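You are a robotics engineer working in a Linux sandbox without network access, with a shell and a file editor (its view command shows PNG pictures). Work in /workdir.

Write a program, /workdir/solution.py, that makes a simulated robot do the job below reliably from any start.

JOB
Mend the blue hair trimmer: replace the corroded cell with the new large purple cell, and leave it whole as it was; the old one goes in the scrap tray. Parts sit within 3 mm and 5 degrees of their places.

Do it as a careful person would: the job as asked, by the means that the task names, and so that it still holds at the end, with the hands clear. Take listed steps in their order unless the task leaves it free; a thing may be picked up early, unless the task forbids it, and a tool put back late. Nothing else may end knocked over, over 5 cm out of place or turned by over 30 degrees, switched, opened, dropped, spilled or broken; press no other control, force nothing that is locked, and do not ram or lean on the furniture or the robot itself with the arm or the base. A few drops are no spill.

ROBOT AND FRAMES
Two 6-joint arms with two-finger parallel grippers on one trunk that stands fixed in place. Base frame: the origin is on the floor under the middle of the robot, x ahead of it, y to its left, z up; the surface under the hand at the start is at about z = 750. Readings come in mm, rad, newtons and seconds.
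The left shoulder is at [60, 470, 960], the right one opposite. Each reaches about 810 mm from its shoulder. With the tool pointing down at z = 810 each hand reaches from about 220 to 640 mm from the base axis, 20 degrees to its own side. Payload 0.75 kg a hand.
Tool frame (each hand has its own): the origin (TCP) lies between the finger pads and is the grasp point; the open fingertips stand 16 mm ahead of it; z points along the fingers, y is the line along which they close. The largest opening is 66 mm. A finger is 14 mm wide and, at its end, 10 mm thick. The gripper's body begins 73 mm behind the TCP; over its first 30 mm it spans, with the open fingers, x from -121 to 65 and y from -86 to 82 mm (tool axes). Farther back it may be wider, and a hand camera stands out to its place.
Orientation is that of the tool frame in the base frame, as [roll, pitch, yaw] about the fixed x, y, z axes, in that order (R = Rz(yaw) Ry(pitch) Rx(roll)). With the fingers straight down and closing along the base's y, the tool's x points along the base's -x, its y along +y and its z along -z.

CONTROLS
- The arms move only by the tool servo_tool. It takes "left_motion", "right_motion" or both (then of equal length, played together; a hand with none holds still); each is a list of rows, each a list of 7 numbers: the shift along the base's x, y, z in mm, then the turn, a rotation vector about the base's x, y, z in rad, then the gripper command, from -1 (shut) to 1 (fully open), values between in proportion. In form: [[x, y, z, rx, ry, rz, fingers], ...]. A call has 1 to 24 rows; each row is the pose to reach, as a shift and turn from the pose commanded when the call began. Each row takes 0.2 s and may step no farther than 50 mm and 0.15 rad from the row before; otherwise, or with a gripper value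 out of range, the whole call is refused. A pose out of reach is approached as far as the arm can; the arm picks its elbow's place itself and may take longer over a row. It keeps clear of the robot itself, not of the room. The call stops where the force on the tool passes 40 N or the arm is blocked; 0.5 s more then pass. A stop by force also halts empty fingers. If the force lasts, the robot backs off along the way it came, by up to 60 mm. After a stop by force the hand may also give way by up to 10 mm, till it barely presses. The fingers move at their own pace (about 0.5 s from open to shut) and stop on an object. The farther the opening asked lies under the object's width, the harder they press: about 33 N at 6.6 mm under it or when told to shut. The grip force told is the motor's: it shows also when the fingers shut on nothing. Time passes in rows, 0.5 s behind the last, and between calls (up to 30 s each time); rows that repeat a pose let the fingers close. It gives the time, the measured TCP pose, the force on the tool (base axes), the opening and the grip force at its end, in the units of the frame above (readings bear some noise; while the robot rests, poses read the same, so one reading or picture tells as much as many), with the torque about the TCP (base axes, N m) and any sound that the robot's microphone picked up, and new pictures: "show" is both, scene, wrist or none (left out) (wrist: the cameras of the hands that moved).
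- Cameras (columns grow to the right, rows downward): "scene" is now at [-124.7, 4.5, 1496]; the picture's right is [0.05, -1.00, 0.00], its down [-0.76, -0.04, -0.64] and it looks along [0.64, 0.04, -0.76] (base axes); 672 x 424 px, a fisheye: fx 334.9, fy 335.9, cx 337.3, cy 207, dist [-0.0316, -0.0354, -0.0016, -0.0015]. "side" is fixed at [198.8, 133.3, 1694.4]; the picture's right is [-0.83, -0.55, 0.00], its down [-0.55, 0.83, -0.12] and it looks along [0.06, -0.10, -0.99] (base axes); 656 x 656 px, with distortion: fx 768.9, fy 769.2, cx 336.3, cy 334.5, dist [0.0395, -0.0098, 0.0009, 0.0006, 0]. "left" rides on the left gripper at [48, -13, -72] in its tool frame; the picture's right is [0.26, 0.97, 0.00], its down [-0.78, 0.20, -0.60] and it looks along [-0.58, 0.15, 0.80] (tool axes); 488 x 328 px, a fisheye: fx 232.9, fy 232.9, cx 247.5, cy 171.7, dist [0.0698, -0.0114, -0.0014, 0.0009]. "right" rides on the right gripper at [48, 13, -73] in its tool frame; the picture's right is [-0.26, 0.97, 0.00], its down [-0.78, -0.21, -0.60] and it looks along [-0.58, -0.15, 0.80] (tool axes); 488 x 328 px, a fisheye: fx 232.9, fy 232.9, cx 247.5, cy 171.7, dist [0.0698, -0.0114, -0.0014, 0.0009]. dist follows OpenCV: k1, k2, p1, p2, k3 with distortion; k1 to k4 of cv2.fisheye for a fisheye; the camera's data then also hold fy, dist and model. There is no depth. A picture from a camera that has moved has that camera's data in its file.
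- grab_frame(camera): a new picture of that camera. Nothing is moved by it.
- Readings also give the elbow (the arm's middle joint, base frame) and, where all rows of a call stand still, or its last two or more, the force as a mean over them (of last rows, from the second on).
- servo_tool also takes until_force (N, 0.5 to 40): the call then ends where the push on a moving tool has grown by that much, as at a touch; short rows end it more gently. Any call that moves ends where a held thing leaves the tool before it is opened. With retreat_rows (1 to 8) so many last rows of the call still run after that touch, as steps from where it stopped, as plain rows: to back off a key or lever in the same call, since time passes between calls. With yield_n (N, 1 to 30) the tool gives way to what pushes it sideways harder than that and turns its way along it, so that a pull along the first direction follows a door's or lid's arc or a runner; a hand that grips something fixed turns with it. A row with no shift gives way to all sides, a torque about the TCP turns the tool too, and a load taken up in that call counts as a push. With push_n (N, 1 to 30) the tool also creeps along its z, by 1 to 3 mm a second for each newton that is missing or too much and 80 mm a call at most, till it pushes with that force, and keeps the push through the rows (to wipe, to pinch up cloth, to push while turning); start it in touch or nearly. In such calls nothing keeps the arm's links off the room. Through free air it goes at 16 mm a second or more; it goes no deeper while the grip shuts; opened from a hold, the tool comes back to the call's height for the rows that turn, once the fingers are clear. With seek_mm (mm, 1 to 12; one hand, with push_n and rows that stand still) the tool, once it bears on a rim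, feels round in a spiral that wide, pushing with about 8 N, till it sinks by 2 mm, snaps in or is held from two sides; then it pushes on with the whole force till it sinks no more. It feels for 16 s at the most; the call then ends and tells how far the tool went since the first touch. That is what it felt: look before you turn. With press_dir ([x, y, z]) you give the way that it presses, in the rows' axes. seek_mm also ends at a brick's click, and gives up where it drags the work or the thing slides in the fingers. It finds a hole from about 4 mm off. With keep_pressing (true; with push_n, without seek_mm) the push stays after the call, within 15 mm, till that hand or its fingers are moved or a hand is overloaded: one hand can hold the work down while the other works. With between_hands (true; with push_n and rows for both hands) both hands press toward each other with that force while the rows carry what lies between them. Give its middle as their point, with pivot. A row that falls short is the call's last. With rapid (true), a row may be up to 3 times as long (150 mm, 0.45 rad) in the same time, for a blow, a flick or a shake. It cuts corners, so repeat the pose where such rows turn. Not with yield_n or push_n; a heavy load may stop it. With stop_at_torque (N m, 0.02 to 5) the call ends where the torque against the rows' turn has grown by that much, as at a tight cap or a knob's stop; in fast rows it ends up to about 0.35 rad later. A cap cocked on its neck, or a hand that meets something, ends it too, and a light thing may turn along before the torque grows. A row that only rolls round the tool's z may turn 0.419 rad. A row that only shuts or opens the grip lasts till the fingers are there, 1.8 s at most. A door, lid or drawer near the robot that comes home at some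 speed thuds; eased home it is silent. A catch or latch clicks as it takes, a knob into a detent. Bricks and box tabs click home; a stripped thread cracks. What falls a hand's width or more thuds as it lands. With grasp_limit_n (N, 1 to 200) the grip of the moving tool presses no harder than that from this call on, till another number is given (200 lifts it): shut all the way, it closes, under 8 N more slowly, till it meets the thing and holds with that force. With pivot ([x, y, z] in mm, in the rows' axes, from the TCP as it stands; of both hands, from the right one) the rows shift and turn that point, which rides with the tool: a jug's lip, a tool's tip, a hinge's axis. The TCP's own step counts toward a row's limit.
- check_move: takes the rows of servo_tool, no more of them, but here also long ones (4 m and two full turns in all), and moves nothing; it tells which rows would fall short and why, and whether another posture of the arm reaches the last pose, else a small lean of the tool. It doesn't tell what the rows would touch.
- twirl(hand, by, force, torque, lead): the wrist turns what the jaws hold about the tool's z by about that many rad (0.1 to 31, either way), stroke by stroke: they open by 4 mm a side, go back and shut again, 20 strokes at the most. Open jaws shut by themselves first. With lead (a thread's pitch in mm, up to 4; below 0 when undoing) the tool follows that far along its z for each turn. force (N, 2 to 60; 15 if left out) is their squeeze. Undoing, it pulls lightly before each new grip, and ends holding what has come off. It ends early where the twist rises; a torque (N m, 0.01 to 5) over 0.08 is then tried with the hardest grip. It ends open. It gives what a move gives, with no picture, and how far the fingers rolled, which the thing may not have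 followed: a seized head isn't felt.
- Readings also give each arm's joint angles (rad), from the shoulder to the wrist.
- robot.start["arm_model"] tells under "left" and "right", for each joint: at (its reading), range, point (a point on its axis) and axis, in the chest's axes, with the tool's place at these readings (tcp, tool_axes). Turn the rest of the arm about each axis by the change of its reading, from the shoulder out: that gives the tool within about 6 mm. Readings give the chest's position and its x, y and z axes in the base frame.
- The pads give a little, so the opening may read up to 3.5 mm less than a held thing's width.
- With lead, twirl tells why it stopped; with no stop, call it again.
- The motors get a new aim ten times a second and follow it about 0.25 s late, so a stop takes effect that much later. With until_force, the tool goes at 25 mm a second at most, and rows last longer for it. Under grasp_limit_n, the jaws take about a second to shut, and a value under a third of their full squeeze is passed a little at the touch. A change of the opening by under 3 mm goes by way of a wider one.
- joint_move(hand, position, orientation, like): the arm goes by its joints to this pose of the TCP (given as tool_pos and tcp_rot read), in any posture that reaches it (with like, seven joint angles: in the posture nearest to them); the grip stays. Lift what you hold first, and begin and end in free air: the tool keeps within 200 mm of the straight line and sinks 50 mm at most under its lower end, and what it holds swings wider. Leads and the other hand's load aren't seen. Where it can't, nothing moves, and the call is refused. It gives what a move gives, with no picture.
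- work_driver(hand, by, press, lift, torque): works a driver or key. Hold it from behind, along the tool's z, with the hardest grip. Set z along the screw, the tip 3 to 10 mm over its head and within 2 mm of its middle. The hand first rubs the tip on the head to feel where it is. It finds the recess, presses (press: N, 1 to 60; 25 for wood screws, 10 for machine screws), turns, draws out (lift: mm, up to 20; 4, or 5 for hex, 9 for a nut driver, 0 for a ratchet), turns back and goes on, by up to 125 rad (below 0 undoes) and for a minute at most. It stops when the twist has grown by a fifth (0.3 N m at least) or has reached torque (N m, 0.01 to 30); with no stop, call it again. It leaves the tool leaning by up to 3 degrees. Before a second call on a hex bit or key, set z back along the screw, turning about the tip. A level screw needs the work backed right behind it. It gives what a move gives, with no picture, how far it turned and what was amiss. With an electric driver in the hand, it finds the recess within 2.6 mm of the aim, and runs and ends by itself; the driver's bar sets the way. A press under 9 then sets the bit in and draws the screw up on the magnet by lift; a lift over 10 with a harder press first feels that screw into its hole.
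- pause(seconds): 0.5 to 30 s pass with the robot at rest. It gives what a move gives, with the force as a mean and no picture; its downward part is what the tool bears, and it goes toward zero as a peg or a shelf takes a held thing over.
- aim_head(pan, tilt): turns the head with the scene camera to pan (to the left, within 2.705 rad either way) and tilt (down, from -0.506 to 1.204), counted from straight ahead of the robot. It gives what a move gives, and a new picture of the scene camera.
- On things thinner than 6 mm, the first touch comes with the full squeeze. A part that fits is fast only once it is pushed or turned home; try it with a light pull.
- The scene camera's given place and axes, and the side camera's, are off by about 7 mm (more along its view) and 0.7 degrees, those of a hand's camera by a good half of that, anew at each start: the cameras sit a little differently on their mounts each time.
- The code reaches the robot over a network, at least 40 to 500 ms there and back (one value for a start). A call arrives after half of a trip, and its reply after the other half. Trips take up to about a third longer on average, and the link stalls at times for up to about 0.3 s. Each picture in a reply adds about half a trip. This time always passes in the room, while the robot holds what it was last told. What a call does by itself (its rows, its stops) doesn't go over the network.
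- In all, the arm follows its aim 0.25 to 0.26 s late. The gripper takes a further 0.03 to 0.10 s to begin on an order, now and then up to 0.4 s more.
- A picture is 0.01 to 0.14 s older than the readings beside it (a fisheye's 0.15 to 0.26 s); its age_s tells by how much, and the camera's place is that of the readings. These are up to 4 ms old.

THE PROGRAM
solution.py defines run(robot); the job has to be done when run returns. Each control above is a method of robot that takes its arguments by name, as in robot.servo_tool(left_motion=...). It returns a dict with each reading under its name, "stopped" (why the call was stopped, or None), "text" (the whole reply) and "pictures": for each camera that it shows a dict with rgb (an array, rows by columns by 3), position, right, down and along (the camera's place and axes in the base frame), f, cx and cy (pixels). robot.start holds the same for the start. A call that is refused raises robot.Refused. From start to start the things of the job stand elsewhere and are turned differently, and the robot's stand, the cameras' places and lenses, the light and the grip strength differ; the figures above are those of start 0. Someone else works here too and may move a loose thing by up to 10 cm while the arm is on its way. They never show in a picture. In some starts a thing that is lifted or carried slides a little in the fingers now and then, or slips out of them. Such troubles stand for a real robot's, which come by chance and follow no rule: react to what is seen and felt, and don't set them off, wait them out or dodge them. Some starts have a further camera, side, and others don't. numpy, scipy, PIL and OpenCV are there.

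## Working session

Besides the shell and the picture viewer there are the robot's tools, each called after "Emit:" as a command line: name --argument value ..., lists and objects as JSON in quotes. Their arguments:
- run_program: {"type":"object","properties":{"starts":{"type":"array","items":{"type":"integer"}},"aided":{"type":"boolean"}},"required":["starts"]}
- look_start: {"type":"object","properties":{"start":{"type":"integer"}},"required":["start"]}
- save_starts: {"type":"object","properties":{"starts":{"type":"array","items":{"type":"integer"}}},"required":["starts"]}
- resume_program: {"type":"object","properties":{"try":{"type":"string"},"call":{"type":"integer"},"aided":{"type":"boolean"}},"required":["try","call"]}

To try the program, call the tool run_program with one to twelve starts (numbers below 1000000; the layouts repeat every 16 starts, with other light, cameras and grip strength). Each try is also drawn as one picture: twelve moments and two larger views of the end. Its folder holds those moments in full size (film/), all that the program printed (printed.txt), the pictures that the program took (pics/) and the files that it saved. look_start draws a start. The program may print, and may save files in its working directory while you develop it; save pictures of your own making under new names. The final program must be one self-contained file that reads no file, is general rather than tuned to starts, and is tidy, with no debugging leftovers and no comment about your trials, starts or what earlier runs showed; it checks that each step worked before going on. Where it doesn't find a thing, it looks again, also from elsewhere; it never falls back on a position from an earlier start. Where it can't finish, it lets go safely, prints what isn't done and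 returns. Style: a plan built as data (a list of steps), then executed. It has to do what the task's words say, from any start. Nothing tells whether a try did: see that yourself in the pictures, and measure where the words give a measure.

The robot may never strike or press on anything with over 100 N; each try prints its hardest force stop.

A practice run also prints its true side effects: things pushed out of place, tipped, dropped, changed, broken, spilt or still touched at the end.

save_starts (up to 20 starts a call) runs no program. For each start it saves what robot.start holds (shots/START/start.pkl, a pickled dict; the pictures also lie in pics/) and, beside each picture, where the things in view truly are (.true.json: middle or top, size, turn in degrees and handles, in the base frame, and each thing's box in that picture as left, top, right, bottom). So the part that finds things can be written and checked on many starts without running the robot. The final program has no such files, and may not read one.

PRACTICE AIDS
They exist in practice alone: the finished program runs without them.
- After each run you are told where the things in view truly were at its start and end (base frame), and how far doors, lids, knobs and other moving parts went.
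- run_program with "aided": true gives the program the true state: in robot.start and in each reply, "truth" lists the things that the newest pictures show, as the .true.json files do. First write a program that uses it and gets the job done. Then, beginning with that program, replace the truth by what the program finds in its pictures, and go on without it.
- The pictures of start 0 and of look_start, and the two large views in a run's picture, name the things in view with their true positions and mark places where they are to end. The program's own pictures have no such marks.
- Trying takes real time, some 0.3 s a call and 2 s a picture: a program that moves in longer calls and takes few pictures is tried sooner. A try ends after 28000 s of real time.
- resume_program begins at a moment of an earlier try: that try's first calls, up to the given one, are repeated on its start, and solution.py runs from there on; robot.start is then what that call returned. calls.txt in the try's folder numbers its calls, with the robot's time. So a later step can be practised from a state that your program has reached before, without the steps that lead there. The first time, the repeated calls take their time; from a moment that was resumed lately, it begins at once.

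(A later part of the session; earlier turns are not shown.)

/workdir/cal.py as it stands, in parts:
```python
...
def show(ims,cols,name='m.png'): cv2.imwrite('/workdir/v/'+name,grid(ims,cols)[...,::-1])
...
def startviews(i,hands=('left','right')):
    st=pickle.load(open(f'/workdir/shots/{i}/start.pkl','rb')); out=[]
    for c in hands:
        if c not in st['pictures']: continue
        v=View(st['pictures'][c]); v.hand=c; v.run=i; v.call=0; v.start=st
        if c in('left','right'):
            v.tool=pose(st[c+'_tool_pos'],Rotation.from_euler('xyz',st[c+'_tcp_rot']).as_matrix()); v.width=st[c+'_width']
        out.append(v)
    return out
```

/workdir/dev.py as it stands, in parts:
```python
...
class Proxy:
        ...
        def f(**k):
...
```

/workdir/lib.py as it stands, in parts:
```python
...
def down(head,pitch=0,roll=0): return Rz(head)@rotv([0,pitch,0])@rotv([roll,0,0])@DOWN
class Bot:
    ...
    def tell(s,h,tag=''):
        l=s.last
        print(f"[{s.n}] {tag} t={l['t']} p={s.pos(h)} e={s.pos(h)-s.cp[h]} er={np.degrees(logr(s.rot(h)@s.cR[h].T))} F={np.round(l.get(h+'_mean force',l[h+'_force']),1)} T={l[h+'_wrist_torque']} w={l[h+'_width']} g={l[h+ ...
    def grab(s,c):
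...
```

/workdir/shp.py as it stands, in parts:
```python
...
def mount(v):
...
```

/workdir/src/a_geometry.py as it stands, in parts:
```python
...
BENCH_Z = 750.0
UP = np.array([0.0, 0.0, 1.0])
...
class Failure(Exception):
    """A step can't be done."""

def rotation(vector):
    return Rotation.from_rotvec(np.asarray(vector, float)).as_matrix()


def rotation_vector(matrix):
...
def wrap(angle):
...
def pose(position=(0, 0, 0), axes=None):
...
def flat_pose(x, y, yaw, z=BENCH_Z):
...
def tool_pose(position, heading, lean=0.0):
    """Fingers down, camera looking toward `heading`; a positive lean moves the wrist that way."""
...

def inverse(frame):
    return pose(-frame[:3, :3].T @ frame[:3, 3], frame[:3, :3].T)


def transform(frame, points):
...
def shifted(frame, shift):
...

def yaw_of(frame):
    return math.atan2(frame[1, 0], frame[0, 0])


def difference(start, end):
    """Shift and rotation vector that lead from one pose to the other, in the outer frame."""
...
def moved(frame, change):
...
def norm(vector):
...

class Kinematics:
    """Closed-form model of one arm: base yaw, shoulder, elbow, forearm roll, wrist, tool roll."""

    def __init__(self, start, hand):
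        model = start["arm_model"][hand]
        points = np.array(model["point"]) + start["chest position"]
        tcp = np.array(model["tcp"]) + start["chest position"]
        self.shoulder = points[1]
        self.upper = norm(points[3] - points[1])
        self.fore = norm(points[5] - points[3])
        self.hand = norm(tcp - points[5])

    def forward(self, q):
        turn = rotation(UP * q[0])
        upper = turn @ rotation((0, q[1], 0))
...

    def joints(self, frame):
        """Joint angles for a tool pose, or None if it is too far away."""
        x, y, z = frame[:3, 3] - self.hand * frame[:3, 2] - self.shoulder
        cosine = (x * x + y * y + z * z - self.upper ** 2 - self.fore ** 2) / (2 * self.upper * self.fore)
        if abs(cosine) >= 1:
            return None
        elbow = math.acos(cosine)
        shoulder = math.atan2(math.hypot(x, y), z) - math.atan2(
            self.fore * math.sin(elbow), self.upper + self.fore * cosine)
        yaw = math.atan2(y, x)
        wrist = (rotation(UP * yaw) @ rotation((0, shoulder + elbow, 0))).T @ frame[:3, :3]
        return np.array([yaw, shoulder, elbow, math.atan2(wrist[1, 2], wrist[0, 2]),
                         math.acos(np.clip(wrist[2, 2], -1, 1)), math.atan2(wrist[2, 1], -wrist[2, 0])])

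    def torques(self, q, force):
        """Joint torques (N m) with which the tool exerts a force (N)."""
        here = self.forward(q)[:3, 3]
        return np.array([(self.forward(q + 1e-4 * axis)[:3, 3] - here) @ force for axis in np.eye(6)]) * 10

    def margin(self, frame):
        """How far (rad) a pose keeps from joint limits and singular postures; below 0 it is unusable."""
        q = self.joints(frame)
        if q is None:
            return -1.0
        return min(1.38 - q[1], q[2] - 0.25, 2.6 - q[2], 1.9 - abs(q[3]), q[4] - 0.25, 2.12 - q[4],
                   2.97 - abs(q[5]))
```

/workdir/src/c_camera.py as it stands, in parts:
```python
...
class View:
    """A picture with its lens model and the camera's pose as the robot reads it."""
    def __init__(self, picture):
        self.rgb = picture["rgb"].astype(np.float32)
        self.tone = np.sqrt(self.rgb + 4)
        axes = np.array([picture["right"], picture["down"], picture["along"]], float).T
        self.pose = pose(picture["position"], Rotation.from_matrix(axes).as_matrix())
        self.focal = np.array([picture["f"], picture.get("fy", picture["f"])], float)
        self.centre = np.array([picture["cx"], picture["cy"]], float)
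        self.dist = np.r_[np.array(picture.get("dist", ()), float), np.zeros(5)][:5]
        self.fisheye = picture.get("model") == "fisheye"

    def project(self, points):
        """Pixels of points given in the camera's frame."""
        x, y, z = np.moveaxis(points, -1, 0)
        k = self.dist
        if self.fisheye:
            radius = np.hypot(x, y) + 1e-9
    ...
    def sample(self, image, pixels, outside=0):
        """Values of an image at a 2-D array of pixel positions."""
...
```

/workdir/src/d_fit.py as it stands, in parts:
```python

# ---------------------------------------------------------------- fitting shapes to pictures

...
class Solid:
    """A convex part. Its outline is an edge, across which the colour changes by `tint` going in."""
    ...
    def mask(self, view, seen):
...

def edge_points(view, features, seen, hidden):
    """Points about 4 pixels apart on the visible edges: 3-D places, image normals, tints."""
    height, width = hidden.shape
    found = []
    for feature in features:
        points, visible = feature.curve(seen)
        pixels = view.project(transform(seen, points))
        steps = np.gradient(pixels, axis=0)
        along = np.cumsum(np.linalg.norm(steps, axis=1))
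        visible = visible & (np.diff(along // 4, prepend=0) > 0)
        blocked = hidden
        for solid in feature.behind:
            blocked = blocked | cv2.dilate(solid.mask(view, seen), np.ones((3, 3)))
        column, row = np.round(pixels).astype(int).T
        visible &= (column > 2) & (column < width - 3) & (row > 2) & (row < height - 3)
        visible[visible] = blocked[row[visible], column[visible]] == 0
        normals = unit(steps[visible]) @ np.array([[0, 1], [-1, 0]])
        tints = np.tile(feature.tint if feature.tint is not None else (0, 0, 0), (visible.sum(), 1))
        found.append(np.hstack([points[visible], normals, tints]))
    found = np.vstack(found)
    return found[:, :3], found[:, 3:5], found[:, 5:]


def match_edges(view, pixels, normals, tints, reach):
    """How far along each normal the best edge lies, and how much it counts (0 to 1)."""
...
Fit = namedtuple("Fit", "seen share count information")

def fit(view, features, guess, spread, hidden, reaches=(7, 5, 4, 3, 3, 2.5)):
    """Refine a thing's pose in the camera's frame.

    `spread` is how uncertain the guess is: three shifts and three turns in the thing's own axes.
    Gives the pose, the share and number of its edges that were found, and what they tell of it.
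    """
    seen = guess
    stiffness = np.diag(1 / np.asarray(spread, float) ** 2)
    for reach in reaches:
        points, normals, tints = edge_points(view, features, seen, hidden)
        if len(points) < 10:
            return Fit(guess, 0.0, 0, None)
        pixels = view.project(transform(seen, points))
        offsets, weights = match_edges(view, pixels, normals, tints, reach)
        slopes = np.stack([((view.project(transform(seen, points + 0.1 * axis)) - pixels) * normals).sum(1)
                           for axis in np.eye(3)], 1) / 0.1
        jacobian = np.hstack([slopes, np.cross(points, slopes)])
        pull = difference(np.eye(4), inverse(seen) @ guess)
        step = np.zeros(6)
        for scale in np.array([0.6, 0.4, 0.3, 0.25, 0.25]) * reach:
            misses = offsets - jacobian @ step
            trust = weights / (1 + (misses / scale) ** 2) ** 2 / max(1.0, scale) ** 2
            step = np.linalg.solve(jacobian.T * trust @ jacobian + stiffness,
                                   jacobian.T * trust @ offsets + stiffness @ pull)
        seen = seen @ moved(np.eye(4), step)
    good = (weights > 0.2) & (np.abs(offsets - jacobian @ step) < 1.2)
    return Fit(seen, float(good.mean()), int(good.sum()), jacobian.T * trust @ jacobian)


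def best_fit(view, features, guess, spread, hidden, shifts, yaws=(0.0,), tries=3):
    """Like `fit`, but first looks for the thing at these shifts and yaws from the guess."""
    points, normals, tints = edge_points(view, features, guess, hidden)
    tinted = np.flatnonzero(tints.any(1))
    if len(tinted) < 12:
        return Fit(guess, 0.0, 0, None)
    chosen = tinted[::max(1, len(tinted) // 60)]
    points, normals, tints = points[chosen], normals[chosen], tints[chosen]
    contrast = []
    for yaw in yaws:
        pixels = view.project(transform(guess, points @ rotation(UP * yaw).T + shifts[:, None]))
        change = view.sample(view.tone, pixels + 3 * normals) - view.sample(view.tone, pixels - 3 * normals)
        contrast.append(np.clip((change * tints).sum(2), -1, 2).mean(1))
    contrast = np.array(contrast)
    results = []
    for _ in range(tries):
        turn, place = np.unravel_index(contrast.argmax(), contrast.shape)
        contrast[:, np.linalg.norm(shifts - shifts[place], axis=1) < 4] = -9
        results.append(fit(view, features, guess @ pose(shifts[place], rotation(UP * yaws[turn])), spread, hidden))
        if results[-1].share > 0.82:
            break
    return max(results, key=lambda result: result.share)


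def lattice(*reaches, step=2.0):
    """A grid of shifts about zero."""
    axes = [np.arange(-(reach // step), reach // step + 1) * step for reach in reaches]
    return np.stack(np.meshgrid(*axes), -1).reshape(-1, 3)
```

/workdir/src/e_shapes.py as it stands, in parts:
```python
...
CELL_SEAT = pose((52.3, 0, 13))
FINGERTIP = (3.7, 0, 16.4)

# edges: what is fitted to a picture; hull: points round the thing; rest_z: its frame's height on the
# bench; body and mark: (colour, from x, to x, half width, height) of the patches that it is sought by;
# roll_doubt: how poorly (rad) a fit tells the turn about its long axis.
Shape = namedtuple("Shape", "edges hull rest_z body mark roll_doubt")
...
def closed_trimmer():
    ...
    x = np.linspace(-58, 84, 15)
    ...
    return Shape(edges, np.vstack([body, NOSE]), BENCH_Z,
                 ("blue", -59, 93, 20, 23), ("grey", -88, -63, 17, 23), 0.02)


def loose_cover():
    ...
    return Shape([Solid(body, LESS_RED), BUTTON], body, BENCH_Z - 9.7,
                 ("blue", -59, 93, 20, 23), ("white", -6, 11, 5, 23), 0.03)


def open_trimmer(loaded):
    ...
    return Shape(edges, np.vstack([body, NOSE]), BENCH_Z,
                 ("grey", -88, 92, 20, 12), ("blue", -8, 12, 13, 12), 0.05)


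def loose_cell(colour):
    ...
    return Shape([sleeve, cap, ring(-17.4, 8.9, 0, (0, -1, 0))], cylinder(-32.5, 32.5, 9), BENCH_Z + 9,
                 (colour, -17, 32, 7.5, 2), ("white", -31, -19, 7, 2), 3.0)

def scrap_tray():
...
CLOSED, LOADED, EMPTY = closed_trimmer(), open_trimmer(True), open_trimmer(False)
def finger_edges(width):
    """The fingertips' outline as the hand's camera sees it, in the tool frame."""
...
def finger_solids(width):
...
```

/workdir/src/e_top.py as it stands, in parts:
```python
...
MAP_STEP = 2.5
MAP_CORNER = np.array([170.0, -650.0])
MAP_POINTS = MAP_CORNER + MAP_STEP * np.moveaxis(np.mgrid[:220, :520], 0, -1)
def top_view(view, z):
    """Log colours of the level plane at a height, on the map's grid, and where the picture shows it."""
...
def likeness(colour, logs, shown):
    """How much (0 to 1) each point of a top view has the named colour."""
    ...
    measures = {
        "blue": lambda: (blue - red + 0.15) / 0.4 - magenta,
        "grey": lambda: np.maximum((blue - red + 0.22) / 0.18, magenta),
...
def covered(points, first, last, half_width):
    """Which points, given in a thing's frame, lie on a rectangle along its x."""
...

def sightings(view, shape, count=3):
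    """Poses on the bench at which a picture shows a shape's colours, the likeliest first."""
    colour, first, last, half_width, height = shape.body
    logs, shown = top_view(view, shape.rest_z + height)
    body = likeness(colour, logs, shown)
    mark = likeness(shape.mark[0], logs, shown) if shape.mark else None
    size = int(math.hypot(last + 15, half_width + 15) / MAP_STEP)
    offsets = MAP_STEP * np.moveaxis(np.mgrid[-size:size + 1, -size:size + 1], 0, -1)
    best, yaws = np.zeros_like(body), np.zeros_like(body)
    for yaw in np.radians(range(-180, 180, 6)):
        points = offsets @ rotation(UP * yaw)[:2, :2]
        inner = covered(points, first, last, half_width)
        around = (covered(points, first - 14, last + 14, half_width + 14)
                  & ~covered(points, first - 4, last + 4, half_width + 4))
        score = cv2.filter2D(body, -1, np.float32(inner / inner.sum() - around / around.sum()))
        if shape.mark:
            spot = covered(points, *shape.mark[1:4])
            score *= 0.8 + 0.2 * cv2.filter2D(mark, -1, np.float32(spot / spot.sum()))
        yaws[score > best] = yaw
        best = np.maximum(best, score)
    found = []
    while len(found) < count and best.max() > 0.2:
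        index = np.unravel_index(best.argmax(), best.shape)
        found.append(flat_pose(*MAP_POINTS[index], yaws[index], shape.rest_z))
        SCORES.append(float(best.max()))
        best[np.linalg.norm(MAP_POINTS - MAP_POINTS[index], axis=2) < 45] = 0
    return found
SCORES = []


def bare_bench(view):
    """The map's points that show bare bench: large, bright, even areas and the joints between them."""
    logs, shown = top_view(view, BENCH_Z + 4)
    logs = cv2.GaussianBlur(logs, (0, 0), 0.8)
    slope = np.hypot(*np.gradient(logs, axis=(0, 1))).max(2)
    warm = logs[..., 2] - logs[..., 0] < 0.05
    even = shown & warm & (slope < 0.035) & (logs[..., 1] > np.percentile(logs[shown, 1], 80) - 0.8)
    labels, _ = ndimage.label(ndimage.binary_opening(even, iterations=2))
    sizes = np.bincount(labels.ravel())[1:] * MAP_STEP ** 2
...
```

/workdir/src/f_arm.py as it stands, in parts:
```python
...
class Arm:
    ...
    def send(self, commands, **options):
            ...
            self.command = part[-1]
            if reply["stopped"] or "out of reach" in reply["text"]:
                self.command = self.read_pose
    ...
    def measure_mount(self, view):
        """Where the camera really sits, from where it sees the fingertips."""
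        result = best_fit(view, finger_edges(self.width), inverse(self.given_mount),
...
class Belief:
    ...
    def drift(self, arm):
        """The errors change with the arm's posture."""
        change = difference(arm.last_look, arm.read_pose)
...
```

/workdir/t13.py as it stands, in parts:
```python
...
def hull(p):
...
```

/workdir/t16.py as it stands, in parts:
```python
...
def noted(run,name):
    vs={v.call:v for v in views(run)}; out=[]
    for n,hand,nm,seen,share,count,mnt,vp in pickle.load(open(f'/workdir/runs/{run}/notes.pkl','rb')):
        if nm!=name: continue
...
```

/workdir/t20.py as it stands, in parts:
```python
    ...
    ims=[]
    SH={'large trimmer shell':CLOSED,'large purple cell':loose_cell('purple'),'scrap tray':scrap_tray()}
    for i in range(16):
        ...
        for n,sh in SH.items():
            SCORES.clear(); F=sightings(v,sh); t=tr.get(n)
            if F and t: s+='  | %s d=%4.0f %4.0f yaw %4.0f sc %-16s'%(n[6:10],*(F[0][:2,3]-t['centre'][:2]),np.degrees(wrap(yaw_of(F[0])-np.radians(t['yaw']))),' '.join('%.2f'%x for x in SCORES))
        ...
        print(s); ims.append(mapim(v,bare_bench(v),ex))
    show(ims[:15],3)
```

View /workdir/v/m.png

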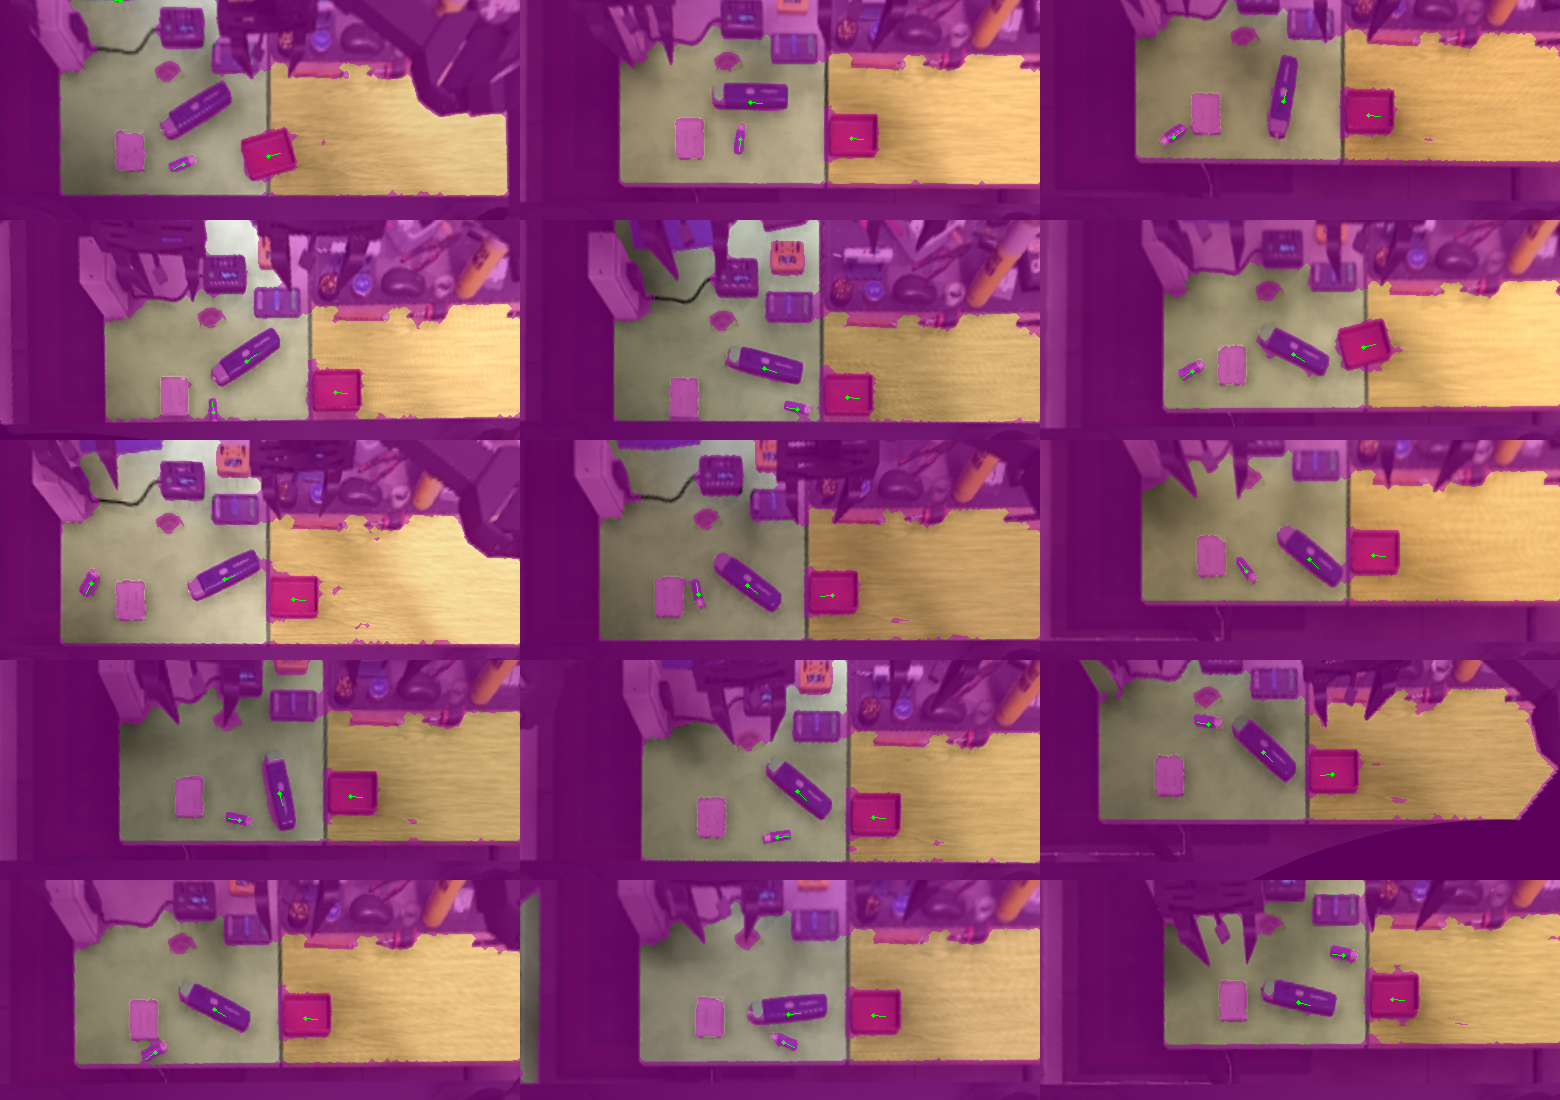

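```bash
cd /workdir && python - <<'E'
s=open('src/e_top.py').read()
a=s.index('def sightings'); b=s.index('def bare_bench')
s=s[:a]+'''def sightings(view, shape, count=3):
    """Where a picture shows a shape's colours, the likeliest first: pairs of poses, one for each way round."""
    colour, first, last, half_width, height = shape.body
    logs, shown = top_view(view, shape.rest_z + height)
    body, half_length = likeness(colour, logs, shown), (last - first) / 2
    size = int(math.hypot(half_length + 15, half_width + 15) / MAP_STEP)
    offsets = MAP_STEP * np.moveaxis(np.mgrid[-size:size + 1, -size:size + 1], 0, -1)
    best, yaws = np.zeros_like(body), np.zeros_like(body)
    for yaw in np.radians(range(0, 180, 5)):
        points = offsets @ rotation(UP * yaw)[:2, :2]
        inner = covered(points, -half_length, half_length, half_width)
        around = (covered(points, -half_length - 14, half_length + 14, half_width + 14)
                  & ~covered(points, -half_length - 4, half_length + 4, half_width + 4))
        kernel = np.float32(inner / inner.sum() - 1.5 * around / around.sum())
        score = cv2.filter2D(body, -1, kernel, borderType=cv2.BORDER_REPLICATE)
        yaws[score > best] = yaw
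        best = np.maximum(best, score)

    def marked(frame):
        local = (MAP_POINTS - frame[:2, 3]) @ frame[:2, :2]
        return likeness(shape.mark[0], logs, shown)[covered(local, *shape.mark[1:])].sum() if shape.mark else 0

    found = []
    while len(found) < count and best.max() > 0.2:
        index = np.unravel_index(best.argmax(), best.shape)
        both = [flat_pose(*MAP_POINTS[index], yaws[index] + turn, shape.rest_z) @ pose((-(first + last) / 2, 0, 0))
                for turn in (0, math.pi)]
        found.append(sorted(both, key=marked, reverse=True))
        SCORES.append(float(best.max()))
        best[np.linalg.norm(MAP_POINTS - MAP_POINTS[index], axis=2) < half_length + 20] = 0
    return found
SCORES = []


'''+s[b:]
s=s.replace('"blue": lambda: (blue - red + 0.15) / 0.4 - magenta','"blue": lambda: (blue - red) / 0.3 - magenta')
a=s.index('    labels, _ = ndimage.label(ndimage.binary_opening')
s=s[:a]+'''    labels, count = ndimage.label(ndimage.binary_opening(even, iterations=2))
    largest = np.argsort(-np.bincount(labels.ravel(), minlength=3)[1:])[:2] + 1
    gaps = [ndimage.distance_transform_edt(labels != label) if (labels == label).sum() > 2500
            else np.full(labels.shape, 99.0) for label in largest]
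    bare = (np.minimum(*gaps) <= 2) | (gaps[0] + gaps[1] <= 11)
    specks, _ = ndimage.label(~bare)
    return bare | (np.bincount(specks.ravel())[specks] < 40)
'''
s=s.replace('labels, count =','labels, _ =')
open('src/e_top.py','w').write(s)
s=open('src/e_shapes.py').read()
s=s.replace('("grey", -88, -63, 17, 23)','("grey", -88, -63, 17)').replace('("white", -6, 11, 5, 23)','("white", -6, 11, 5)').replace('("blue", -8, 12, 13, 12)','("blue", -8, 12, 13)').replace('("white", -31, -19, 7, 2)','("white", -31, -19, 7)')
s=s.replace('''bench; body and mark: (colour, from x, to x, half width, height) of the patches that it is sought by;
# roll_doubt''','''bench; body: (colour, from x, to x, half width, height) of the patch that it is sought by; mark: the
# like of a patch that tells its ends apart; roll_doubt''')
open('src/e_shapes.py','w').write(s)
s=open('t20.py').read()
s=s.replace("F=sightings(v,sh)","F=[f[0] for f in sightings(v,sh)]").replace("    show(ims[:15],3)","")
open('t20.py','w').write(s)
E
time python t20.py; mkdir -p bak && cp -r src bak/src_$(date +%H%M)
```

```text
 0  | trim d=  13   -1 yaw   -2 sc 0.70 0.54 0.28    | purp d=  12   -0 yaw    4 sc 0.94              | tray d=  14   -2 yaw   -2 sc 0.88            
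 1  | trim d= -13    4 yaw    0 sc 0.71 0.40 0.28    | purp d=  -4    3 yaw    4 sc 0.93              | tray d=  -8    5 yaw -180 sc 0.95            
 2  | trim d=   2   11 yaw   -0 sc 0.78 0.32 0.24    | purp d=   6   11 yaw    0 sc 0.67              | tray d=   0   12 yaw -180 sc 0.96            
 3  | trim d=  -0   -7 yaw    2 sc 0.83 0.38 0.31    | purp d=   5   -9 yaw    2 sc 0.96              | tray d=   8   -5 yaw -180 sc 0.97            
 4  | trim d=  -6   17 yaw   -1 sc 0.81 0.56 0.46    | purp d=  -5   15 yaw   -1 sc 0.98              | tray d=  -5   15 yaw -180 sc 0.99            
 5  | trim d= -25    2 yaw   -2 sc 0.84 0.47 0.36    | purp d= -22   -6 yaw    0 sc 0.85              | tray d= -21    5 yaw    1 sc 0.95            
 6  | trim d= -13    0 yaw   -2 sc 0.80 0.38 0.37    | purp d=  -9   -2 yaw   -3 sc 0.94              | tray d= -10    0 yaw -180 sc 0.99            
 7  | trim d=  -2    4 yaw    2 sc 0.89 0.29 0.27    | purp d=   4    5 yaw   -1 sc 0.94              | tray d=   0    2 yaw -180 sc 0.92            
 8  | trim d=  -2   -0 yaw   -1 sc 0.83 0.48 0.43    | purp d=   4    2 yaw   -1 sc 0.66              | tray d=   0    0 yaw -180 sc 0.98            
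 9  | trim d=  -3    6 yaw   -2 sc 0.88 0.39 0.25    | purp d=  -2    5 yaw   -2 sc 0.97              | tray d=  -2    8 yaw -180 sc 0.95            
10  | trim d=  -5   -0 yaw   -1 sc 0.87 0.43 0.29    | purp d=  -4   -1 yaw   -3 sc 0.97              | tray d=  -5    0 yaw -180 sc 0.96            
11  | trim d=   3    2 yaw   -2 sc 0.88 0.26 0.25    | purp d=   3    5 yaw   -2 sc 0.91              | tray d=   2    2 yaw -180 sc 0.90            
12  | trim d= -12   17 yaw   -2 sc 0.85 0.32 0.23    | purp d= -10   17 yaw   -1 sc 0.93              | tray d=  -8   20 yaw -180 sc 0.96            
13  | trim d=  -4    1 yaw   -1 sc 0.73 0.45 0.31    | purp d=  -1    3 yaw    1 sc 0.95              | tray d=   0    0 yaw -180 sc 0.90            
14  | trim d= -13   -0 yaw   -2 sc 0.80 0.47 0.22    | purp d= -14    0 yaw   -2 sc 0.90              | tray d= -10    2 yaw -180 sc 0.98            
15  | trim d=   9   -2 yaw   -2 sc 0.84 0.46 0.39    | purp d=  13   -2 yaw    1 sc 0.94              | tray d=  10    0 yaw  179 sc 0.95            
real	0m25.751s
user	0m25.450s
sys	0m0.395s
```

```bash
cd /workdir && python - <<'E'
s=open('src/a_geometry.py').read()
s=s.replace('''def rotation(vector):''','''class Moved(Failure):
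    """A thing was found, but not where the plan took it to be."""


def rotation(vector):''')
s=s.replace('''def inverse(frame):''','''def fingertips_at(position, heading, lean):
    """Like `tool_pose`, for the fingers' ends instead of the grasp point."""
    return tool_pose(position, heading, lean) @ pose((-3.7, 0, -16.4))


def inverse(frame):''')
s=s.replace('''def yaw_of(frame):''','''def raised(frame, height):
    return shifted(frame, UP * height)


def backed(tool, distance):
    return tool @ pose((0, 0, -distance))


def yaw_of(frame):''')
s=s.replace('''class Kinematics:''','''def apart(first, second):
    """Level distance and turn about the vertical between two poses."""
    return norm(second[:2, 3] - first[:2, 3]), abs(wrap(yaw_of(second) - yaw_of(first)))


def level_paths(start, end):
    """The two straight paths between tool poses that turn about the vertical: the short way round first."""
    short = wrap(yaw_of(end) - yaw_of(start))
    for turn in (short, short - math.copysign(2 * math.pi, short)):
        rest = difference(pose(start[:3, 3], rotation(UP * turn) @ start[:3, :3]), end)
        count = math.ceil(max(norm(rest[:3]) / 18, (abs(turn) + norm(rest[3:])) / 0.08, 1))
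        yield [moved(pose(start[:3, 3], rotation(UP * turn * share) @ start[:3, :3]), rest * share)
               for share in np.arange(1, count + 1) / count]


class Kinematics:''')
a=s.index('    def joints(self, frame):')
s=s[:a]+'''    def joints(self, frame):
        x, y, z = frame[:3, 3] - self.hand * frame[:3, 2] - self.shoulder
        cosine = (x * x + y * y + z * z - self.upper ** 2 - self.fore ** 2) / (2 * self.upper * self.fore)
        if abs(cosine) >= 1:
            raise Failure("a pose is out of reach")
        elbow = math.acos(cosine)
        shoulder = math.atan2(math.hypot(x, y), z) - math.atan2(
            self.fore * math.sin(elbow), self.upper + self.fore * cosine)
        yaw = math.atan2(y, x)
        cy, sy, cp, sp = math.cos(yaw), math.sin(yaw), math.cos(shoulder + elbow), math.sin(shoulder + elbow)
        wrist = np.array([[cy * cp, sy * cp, -sp], [-sy, cy, 0], [cy * sp, sy * sp, cp]]) @ frame[:3, :3]
        return np.array([yaw, shoulder, elbow, math.atan2(wrist[1, 2], wrist[0, 2]),
                         math.atan2(math.hypot(wrist[0, 2], wrist[1, 2]), wrist[2, 2]),
                         math.atan2(wrist[2, 1], -wrist[2, 0])])

    def torques(self, q, force):
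        """Joint torques (N m) with which the tool exerts a force (N)."""
        here = self.forward(q)[:3, 3]
        return np.array([(self.forward(q + 1e-4 * axis)[:3, 3] - here) @ force for axis in np.eye(6)]) * 10

    def margin(self, frame):
        """How far (rad, or 100 mm) a pose keeps from the arm's limits and the trunk; below 0 it is unusable."""
        slack = self.upper + self.fore - 4 - norm(frame[:3, 3] - self.hand * frame[:3, 2] - self.shoulder)
        if slack < -3:
            return -1.0
        q = self.joints(frame)
        gap = (transform(frame, self.HAND_CORNERS)[:, ::2] - self.TRUNK_EDGE).max(1).min()
        return min(slack / 100, gap / 100, 1.38 - q[1], 2.6 - q[2], 1.9 - abs(q[3]), q[4] - 0.25, 2.12 - q[4],
                   2.97 - abs(q[5]))
'''
s=s.replace('''forearm roll, wrist, tool roll."""

''','''forearm roll, wrist, tool roll."""

    HAND_CORNERS = np.array([(2, 66, -69), (2, -66, -69), (45, 0, -68), (-108, 0, -88), (-2, 35, -23), (-2, -35, -23)])
    TRUNK_EDGE = np.array([206, 839])  # the hand has to stay ahead of this x or above this z

''')
open('src/a_geometry.py','w').write(s)

s=open('src/c_camera.py').read()
s=s.replace('''        self.fisheye = picture.get("model") == "fisheye"
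''','''        self.fisheye = picture.get("model") == "fisheye"
        self.hidden = np.zeros(self.rgb.shape[:2], np.uint8)

    def hide(self, solid, frame):
        """Leave out of account what a solid at a pose covers."""
        self.hidden |= cv2.dilate(solid.mask(self, inverse(self.pose) @ frame), np.ones((9, 9)))
''')
open('src/c_camera.py','w').write(s)

s=open('src/d_fit.py').read()
s=s.replace('def edge_points(view, features, seen, hidden):','def edge_points(view, features, seen):').replace('hidden.shape','view.hidden.shape').replace('blocked = hidden','blocked = view.hidden')
s=s.replace('def fit(view, features, guess, spread, hidden, reaches=(7, 5, 4, 3, 3, 2.5)):','def fit(view, features, guess, spread):').replace('for reach in reaches:\n        points','for reach in (7, 5, 4, 3, 3, 2.5):\n        points').replace('edge_points(view, features, seen, hidden)','edge_points(view, features, seen)')
a=s.index('def best_fit'); b=s.index('def lattice')
s=s[:a]+'''def best_fit(view, features, guess, spread, shifts, yaws=(0.0,)):
    """Like `fit`, but first looks for the thing at these shifts and yaws from the guess."""
    points, normals, tints = edge_points(view, features, guess)
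    tinted = np.flatnonzero(tints.any(1))
    if len(tinted) < 12:
        return Fit(guess, 0.0, 0, None)
    chosen = tinted[::max(1, len(tinted) // 60)]
    points, normals, tints = points[chosen], normals[chosen], tints[chosen]
    contrast = []
    for yaw in yaws:
        pixels = view.project(transform(guess, points @ rotation(UP * yaw).T + shifts[:, None]))
        change = view.sample(view.tone, pixels + 3 * normals) - view.sample(view.tone, pixels - 3 * normals)
        contrast.append(np.clip((change * tints).sum(2), -1, 2).mean(1))
    contrast = np.array(contrast)
    best = Fit(guess, 0.0, 0, None)
    for nudge in (None, None, None, (0, 0, 5), (0, 0, -5), (0, 2, 0), (0, -2, 0)):
        if nudge is None:
            turn, place = np.unravel_index(contrast.argmax(), contrast.shape)
            contrast[:, np.linalg.norm(shifts - shifts[place], axis=1) < 4] = -9
            start = pose(shifts[place], rotation(UP * yaws[turn]))
        else:
            so_far = inverse(guess) @ best.seen
            start = pose(so_far[:3, 3] + nudge, rotation(UP * yaw_of(so_far)))
        best = max(best, fit(view, features, guess @ start, spread), key=lambda result: result.share)
        if best.share > 0.88 or (nudge and best.share < 0.4):
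            break
    return best


'''+s[b:]
s=s.replace('''def lattice(*reaches, step=2.0):
    """A grid of shifts about zero."""
    axes = [np.arange(-(reach // step), reach // step + 1) * step for reach in reaches]''','''def lattice(reaches, steps):
    """A grid of shifts about zero."""
    axes = [np.arange(-(reach // step), reach // step + 1) * step for reach, step in zip(reaches, steps)]''')
s=s.replace("return Fit(seen, float(good.mean()), int(good.sum()), jacobian.T * trust @ jacobian)","return Fit(seen, good.sum() / max(len(good), 40), int(good.sum()), jacobian.T * trust @ jacobian)")
open('src/d_fit.py','w').write(s)
s=open('src/e_shapes.py').read()
s=s.replace('FINGERTIP = (3.7, 0, 16.4)\n','')
open('src/e_shapes.py','w').write(s)
s=open('src/e_top.py').read()
s=s.replace("        SCORES.append(float(best.max()))\n","").replace("SCORES = []\n","")
s+='''

def footprint(thing, border):
    low, high = thing.shape.hull.min(0) - border, thing.shape.hull.max(0) + border
    return covered((MAP_POINTS - thing.pose[:2, 3]) @ thing.pose[:2, :2], low[0], high[0], high[1])


class Room:
    """How much bare bench there is round each point, with the given things in the way."""

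    def __init__(self, bare, things):
        for thing in things:
            bare = bare & ~footprint(thing, 0)
        self.distances = (ndimage.distance_transform_edt(bare) - ndimage.distance_transform_edt(~bare)) * MAP_STEP

    def at(self, points):
        index = np.round((points[..., :2] - MAP_CORNER) / MAP_STEP).astype(int)
        index = np.clip(index, 0, np.array(self.distances.shape) - 1)
        return self.distances[index[..., 0], index[..., 1]]

    def spots(self, shape, near):
        """(cost, pose) of the free places for a shape: roomy ones, and those like the pose `near`, are cheap."""
        low, high = shape.hull.min(0), shape.hull.max(0)
        spine = np.linspace(low[0] + high[1], high[0] - high[1], 7)
        places = near[:2, 3] + lattice((400, 600, 0), (20, 20, 1))[:, :2]
        for turn in np.radians(range(-180, 180, 10)):
            yaw = yaw_of(near) + turn
            gaps = self.at(places[:, None] + spine[:, None] * (math.cos(yaw), math.sin(yaw))).min(1) - high[1]
            costs = (np.linalg.norm(places - near[:2, 3], axis=1) / 120 + abs(turn)
                     + (np.maximum(45 - gaps, 0) / 12) ** 2)
            axes = rotation(UP * yaw)
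            for place, cost in zip(places[gaps > 8], costs[gaps > 8]):
                yield cost, pose((*place, shape.rest_z), axes)
'''
open('src/e_top.py','w').write(s)
E
cat > src/f_belief.py <<'E'


# ---------------------------------------------------------------- where things are

class Thing:
    """A thing of the job. Its pose is None while it is held, inside the trimmer, or lost."""

    def __init__(self, belief, name, shape):
        self.belief, self.name, self.shape = belief, name, shape
        self.states = belief.extend(self, [1] * 6)
        self.pose = None
        self.askew = False

    def correct(self, change):
        if self.pose is not None:
            self.pose = moved(self.pose, change)

    def put(self, frame, doubt=15.0):
        """Take the thing to lie at a pose, give or take so many mm; flat on the bench unless it is askew."""
        self.pose = frame if self.askew else flat_pose(*frame[:2, 3], yaw_of(frame), self.shape.rest_z)
        loose = float(self.askew)
        self.belief.forget(self.states, (doubt, doubt, 10 * loose, 0.1 * loose, 0.1 * loose, doubt * 0.005))


class Belief:
    """Kalman filter over the errors of the arms' readings and the poses of the things."""

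    def __init__(self):
        self.covariance = np.zeros((0, 0))
        self.owners = []

    def extend(self, owner, spread):
        self.owners.append(owner)
        first = len(self.covariance)
        self.covariance = linalg.block_diag(self.covariance, np.diag(np.square(spread)))
        return np.arange(first, first + len(spread))

    def forget(self, states, spread):
        self.covariance[states, :] = self.covariance[:, states] = 0
        self.loosen(states, spread)

    def loosen(self, states, spread):
        self.covariance[states, states] += np.square(spread)

    def tilt_doubt(self, owner):
        return math.sqrt(self.covariance[owner.states[3:5], owner.states[3:5]].max())

    def drift(self, arm):
        """The errors change with the arm's posture."""
        change = difference(arm.last_look, arm.read_pose)
        way, angle = norm(change[:3]), min(norm(change[3:]), 1.5)
        self.loosen(arm.states, [0.3 + 0.008 * way + 5 * angle] * 3 + [0.002 + 4e-5 * way + 0.025 * angle] * 3)
        arm.last_look = arm.read_pose

    def update(self, arm, thing, found, information):
        """Take in a pose at which an arm's camera has found a thing."""
        axes = linalg.block_diag(found[:3, :3], found[:3, :3])
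        noise = np.linalg.inv(information / 2 + np.diag([1e-4] * 3 + [1.0] * 3))
        noise += np.diag(np.square([0.2, 0.2, 0.3, thing.shape.roll_doubt, 0.006, 0.004]))
        noise = axes @ noise @ axes.T
        slopes = np.zeros((6, len(self.covariance)))
        slopes[:, arm.states] = -np.eye(6)
        slopes[:3, arm.states[3:]] = np.cross(np.eye(3), found[:3, 3] - arm.pose[:3, 3])
        slopes[:, thing.states] = np.eye(6)
        miss = difference(thing.pose, found)
        for states, spread in ((thing.states, (10, 10, 0, 0, 0, 0.1)), (arm.states, [5] * 3 + [0.03] * 3),
                               (None, None)):
            weight = np.linalg.inv(slopes @ self.covariance @ slopes.T + noise)
            if states is None or miss @ weight @ miss < 14:
                break
            self.loosen(states, spread)
        gain = self.covariance @ slopes.T @ weight
        self.covariance -= gain @ slopes @ self.covariance
        self.covariance = (self.covariance + self.covariance.T) / 2
        change = gain @ miss
        for owner in self.owners:
            owner.correct(change[owner.states])
E
cat > src/g_arm.py <<'E'


# ---------------------------------------------------------------- arms

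# Joint friction and sag: how far the command leads a joint (rad) when it moves one way or the other.
LEAD_RISING = np.array([0.001, -0.005, 0.001, 0.005, 0.002, 0.001])
LEAD_FALLING = np.array([-0.001, -0.035, -0.014, -0.003, -0.005, -0.001])
JOINT_STIFFNESS = np.array([34.0, 205.0, 175.0, 8.0, 29.0, 8.0])
FULL_OPENING = 66.0
MAX_ROWS = 24


class Arm:
    """One arm. Poses are true ones: the readings, corrected by what its camera has seen."""

    def __init__(self, rig, side):
        self.rig, self.side = rig, side
        self.kinematics = Kinematics(rig.reply, side)
        self.command = self.read_pose
        self.opening = FULL_OPENING
        self.offset, self.turn = np.zeros(3), np.eye(3)
        self.states = rig.belief.extend(self, [5] * 3 + [0.04] * 3)
        self.last_look = self.read_pose

    def reading(self, name):
        return self.rig.reply[f"{self.side}_{name}"]

    @property
    def read_pose(self):
        return pose(self.reading("tool_pos"), Rotation.from_euler("xyz", self.reading("tcp_rot")).as_matrix())

    @property
    def pose(self):
        read = self.read_pose
        return pose(read[:3, 3] + self.offset, self.turn @ read[:3, :3])

    @property
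    def width(self):
        return self.reading("width")

    def correct(self, change):
        self.offset, self.turn = self.offset + change[:3], rotation(change[3:]) @ self.turn

    def as_read(self, frame):
        return pose(frame[:3, 3] - self.offset, self.turn.T @ frame[:3, :3])

    def margin(self, frame):
        return self.kinematics.margin(self.as_read(frame))

    def send(self, commands):
        """Play commanded poses."""
        fingers = float(np.clip(2 * self.opening / FULL_OPENING - 1, -1, 1))
        for first in range(0, len(commands), MAX_ROWS):
            part = commands[first:first + MAX_ROWS]
            rows = [[*map(float, difference(self.command, frame)), fingers] for frame in part]
            reply = self.rig.call("servo_tool", **{self.side + "_motion": rows})
            self.command = part[-1]
            if reply["stopped"] or "out of reach" in reply["text"]:
                for arm in self.rig.hands if reply["stopped"] else [self]:
                    arm.command = arm.read_pose
                raise Failure(reply["stopped"] or f"the {self.side} arm fell short")

    def lead(self):
        """How far the command is ahead of each joint now."""
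        return self.kinematics.joints(self.command) - self.kinematics.joints(self.read_pose)

    def follow(self, path):
        """Pass through poses, commanding each joint ahead by what its friction takes."""
        before, lead = self.kinematics.joints(self.read_pose), self.lead()
        commands = [self.command]
        for frame in path:
            q = self.kinematics.joints(self.as_read(frame))
            rising, falling = q - before > 0.002, q - before < -0.002
            lead = np.where(rising, LEAD_RISING, np.where(falling, LEAD_FALLING, lead))
            before = np.where(rising | falling, q, before)
            change = difference(commands[-1], self.kinematics.forward(q + lead))
            count = math.ceil(max(norm(change[:3]) / 45, norm(change[3:]) / 0.14, 1))
            commands += [moved(commands[-1], change * (i + 1) / count) for i in range(count)]
        self.send(commands[1:] + commands[-1:])

    def line(self, target, step=20.0):
        start = self.pose
        change = difference(start, target)
        count = math.ceil(max(norm(change[:3]) / step, norm(change[3:]) / 0.07, 1))
        self.follow([moved(start, change * (i + 1) / count) for i in range(count)])

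    def swing(self, target):
        """Long move by the joints, in an arch over the straight line."""
        start = self.pose
        first, last = (self.kinematics.joints(self.as_read(frame)) for frame in (start, target))
        arch = min(0.3 * norm(target[:3, 3] - start[:3, 3]), 50)
        path = [start]
        for share in np.linspace(0, 1, 201):
            read = self.kinematics.forward(first + (last - first) * share)
            frame = pose(read[:3, 3] + self.offset, self.turn @ read[:3, :3])
            height = start[2, 3] + (target[2, 3] - start[2, 3]) * share + 4 * arch * share * (1 - share)
            lifted = raised(frame, max(height - frame[2, 3], 0))
            frame = lifted if self.margin(lifted) > 0 else frame
            change = difference(path[-1], frame)
            if norm(change[:3]) > 24 or norm(change[3:]) > 0.1 or share == 1:
                path.append(frame)
        self.follow(path[1:])

    def level_path(self, start, end):
        """A path that keeps a held thing level, or None if the arm can't follow any."""
        return next((path for path in level_paths(start, end) if min(map(self.margin, path)) > 0), None)

    def settle(self, target):
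        """Creep onto a pose that is already near: a joint that has stuck short is led a little more."""
        for _ in range(4):
            miss = difference(self.pose, target)
            if norm(miss[:3]) < 0.7 and norm(miss[3:]) < 0.009:
                return
            q, lead = self.kinematics.joints(self.as_read(target)), self.lead()
            way = q - self.kinematics.joints(self.read_pose)
            lead = np.where(way > 0.001, np.maximum(lead, LEAD_RISING - 0.002),
                            np.where(way < -0.001, np.minimum(lead, LEAD_FALLING + 0.002), lead))
            self.send([self.kinematics.forward(q + lead)] * 2)

    def wind_to(self, q):
        start = self.kinematics.joints(self.command)
        self.send([self.kinematics.forward(start + (q - start) * share) for share in (0.33, 0.67, 1, 1)])

    def press(self, force):
        """Press down harder by so many newtons, by winding up each joint by its share."""
        torques = self.kinematics.torques(self.kinematics.joints(self.read_pose), -UP * force)
        self.wind_to(self.kinematics.joints(self.command) + torques / JOINT_STIFFNESS)

    def relax(self):
        """Stay in place and stop pressing."""
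        self.wind_to(self.kinematics.joints(self.read_pose) + (LEAD_RISING + LEAD_FALLING) / 2)

    def grip(self, opening):
        if opening != self.opening:
            self.opening = opening
            self.send([self.command] * 3)

    def jump(self, target):
        """Move by joint_move, which also makes the commanded pose known."""
        read = self.as_read(target)
        self.rig.call("joint_move", hand=self.side, position=read[:3, 3].tolist(),
                      orientation=Rotation.from_matrix(read[:3, :3]).as_euler("xyz").tolist())
        self.command = read
E
cat > src/h_hand.py <<'E'


# ---------------------------------------------------------------- hands

# frame: the tool's pose in the thing's frame; opening: before closing; width: as read when holding;
# cost: how much less it is liked; roll: by how much a cell is taken askew about its own axis.
Grasp = namedtuple("Grasp", "frame opening width cost roll", defaults=(0.0, 0.0))
HOVER = 80.0
CARRY_HEIGHT = 45.0


class Hand(Arm):
    """An arm with its camera and with what it holds."""

    def __init__(self, rig, side):
        super().__init__(rig, side)
        self.given_mount = inverse(self.read_pose) @ View(rig.reply["pictures"][side]).pose
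        self.mount, self.mount_samples = self.given_mount, []
        self.load = self.held = None
        outward = 1 if side == "left" else -1
        self.rest = tool_pose((270, 400 * outward, 960), -0.4 * outward)
        self.parked = False

    def send(self, commands):
        self.parked = False
        super().send(commands)

    def look(self, at_load=False):
        """A picture from the hand, with the camera's corrected pose and with what is in the way masked."""
        view = self.rig.picture(self.side)
        if self.width > 60 and len(self.mount_samples) < 7:
            self.measure_mount(view)
        view.pose = self.pose @ self.mount
        for hand in self.rig.hands:
            if apart(self.pose, hand.pose)[0] < 200:
                for finger in finger_solids(hand.width):
                    view.hide(finger, hand.pose)
        if self.load and not at_load:
            view.hide(Solid(self.load.shape.hull), self.pose @ self.held)
        return view

    def measure_mount(self, view):
        """Where the camera really sits, from where it sees the fingertips."""
        result = best_fit(view, finger_edges(self.width), inverse(self.given_mount),
                          (4, 4, 4, 0.003, 0.003, 0.003), lattice((12, 9, 12), (1.5, 1.5, 1.5)))
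        if result.share > 0.7:
            self.mount_samples.append(difference(self.given_mount, inverse(result.seen)))
            self.mount = moved(self.given_mount, np.median(self.mount_samples, axis=0))

    def match(self, view, thing, frame):
        """Fit a thing's shape to a picture near a pose."""
        tilt = self.rig.belief.tilt_doubt(self) + 0.015 + 0.1 * thing.askew
        roll = tilt if thing.shape.roll_doubt < 1 else 0.001
        return best_fit(view, thing.shape.edges, inverse(view.pose) @ frame, (20, 20, 8, roll, tilt, 0.1),
                        lattice((20, 20, 18 if thing.askew else 6), (2, 2, 6)), np.radians([-7, -3.5, 0, 3.5, 7]))

    def find(self, thing, view=None):
        """Look for a thing where it was, then all over the picture. Finding it also corrects the readings."""
        view = view or self.look()
        self.rig.belief.drift(self)
        best = self.match(view, thing, thing.pose)
        if best.share < 0.8:
            for both in sightings(view, thing.shape, 2):
                for frame in both:
                    result = self.match(view, thing, frame)
                    best = result if result.share > best.share + 0.05 else best
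        self.rig.note(self, view, thing, best)
        if best.share < 0.6:
            return False
        found = view.pose @ best.seen
        distance, turn = apart(thing.pose, found)
        if distance > 30 or turn > 0.25:
            thing.put(found)
        self.rig.belief.update(self, thing, found, best.information)
        return True

    def track(self, thing, tolerance, sure=True):
        """See that a thing still lies within so many mm of where it was taken to be."""
        before = thing.pose
        if not self.find(thing) and sure:
            thing.pose = None
            raise Failure(f"the {thing.name} isn't where it was")
        distance, turn = apart(before, thing.pose)
        if distance > tolerance or turn > 0.35:
            raise Moved(f"the {thing.name} lies elsewhere")

    def check_load(self):
        """Measure how the held thing sits in the fingers."""
        view = self.look(at_load=True)
        roll = 0.03 if self.load.shape.roll_doubt < 1 else 0.001
        result = best_fit(view, self.load.shape.edges, inverse(self.mount) @ self.held,
                          (10, 2, 6, roll, 0.15, 0.03), lattice((14, 2, 8), (2, 2, 2)))
        self.rig.note(self, view, self.load, result)
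        if result.share < 0.5:
            raise Failure(f"the {self.load.name} doesn't sit in the fingers as it should")
        self.held = self.mount @ result.seen

    def hover(self, target):
        """Go, open, from anywhere to a pose over the bench."""
        self.rise()
        self.grip(FULL_OPENING)
        self.swing(target)

    def rise(self):
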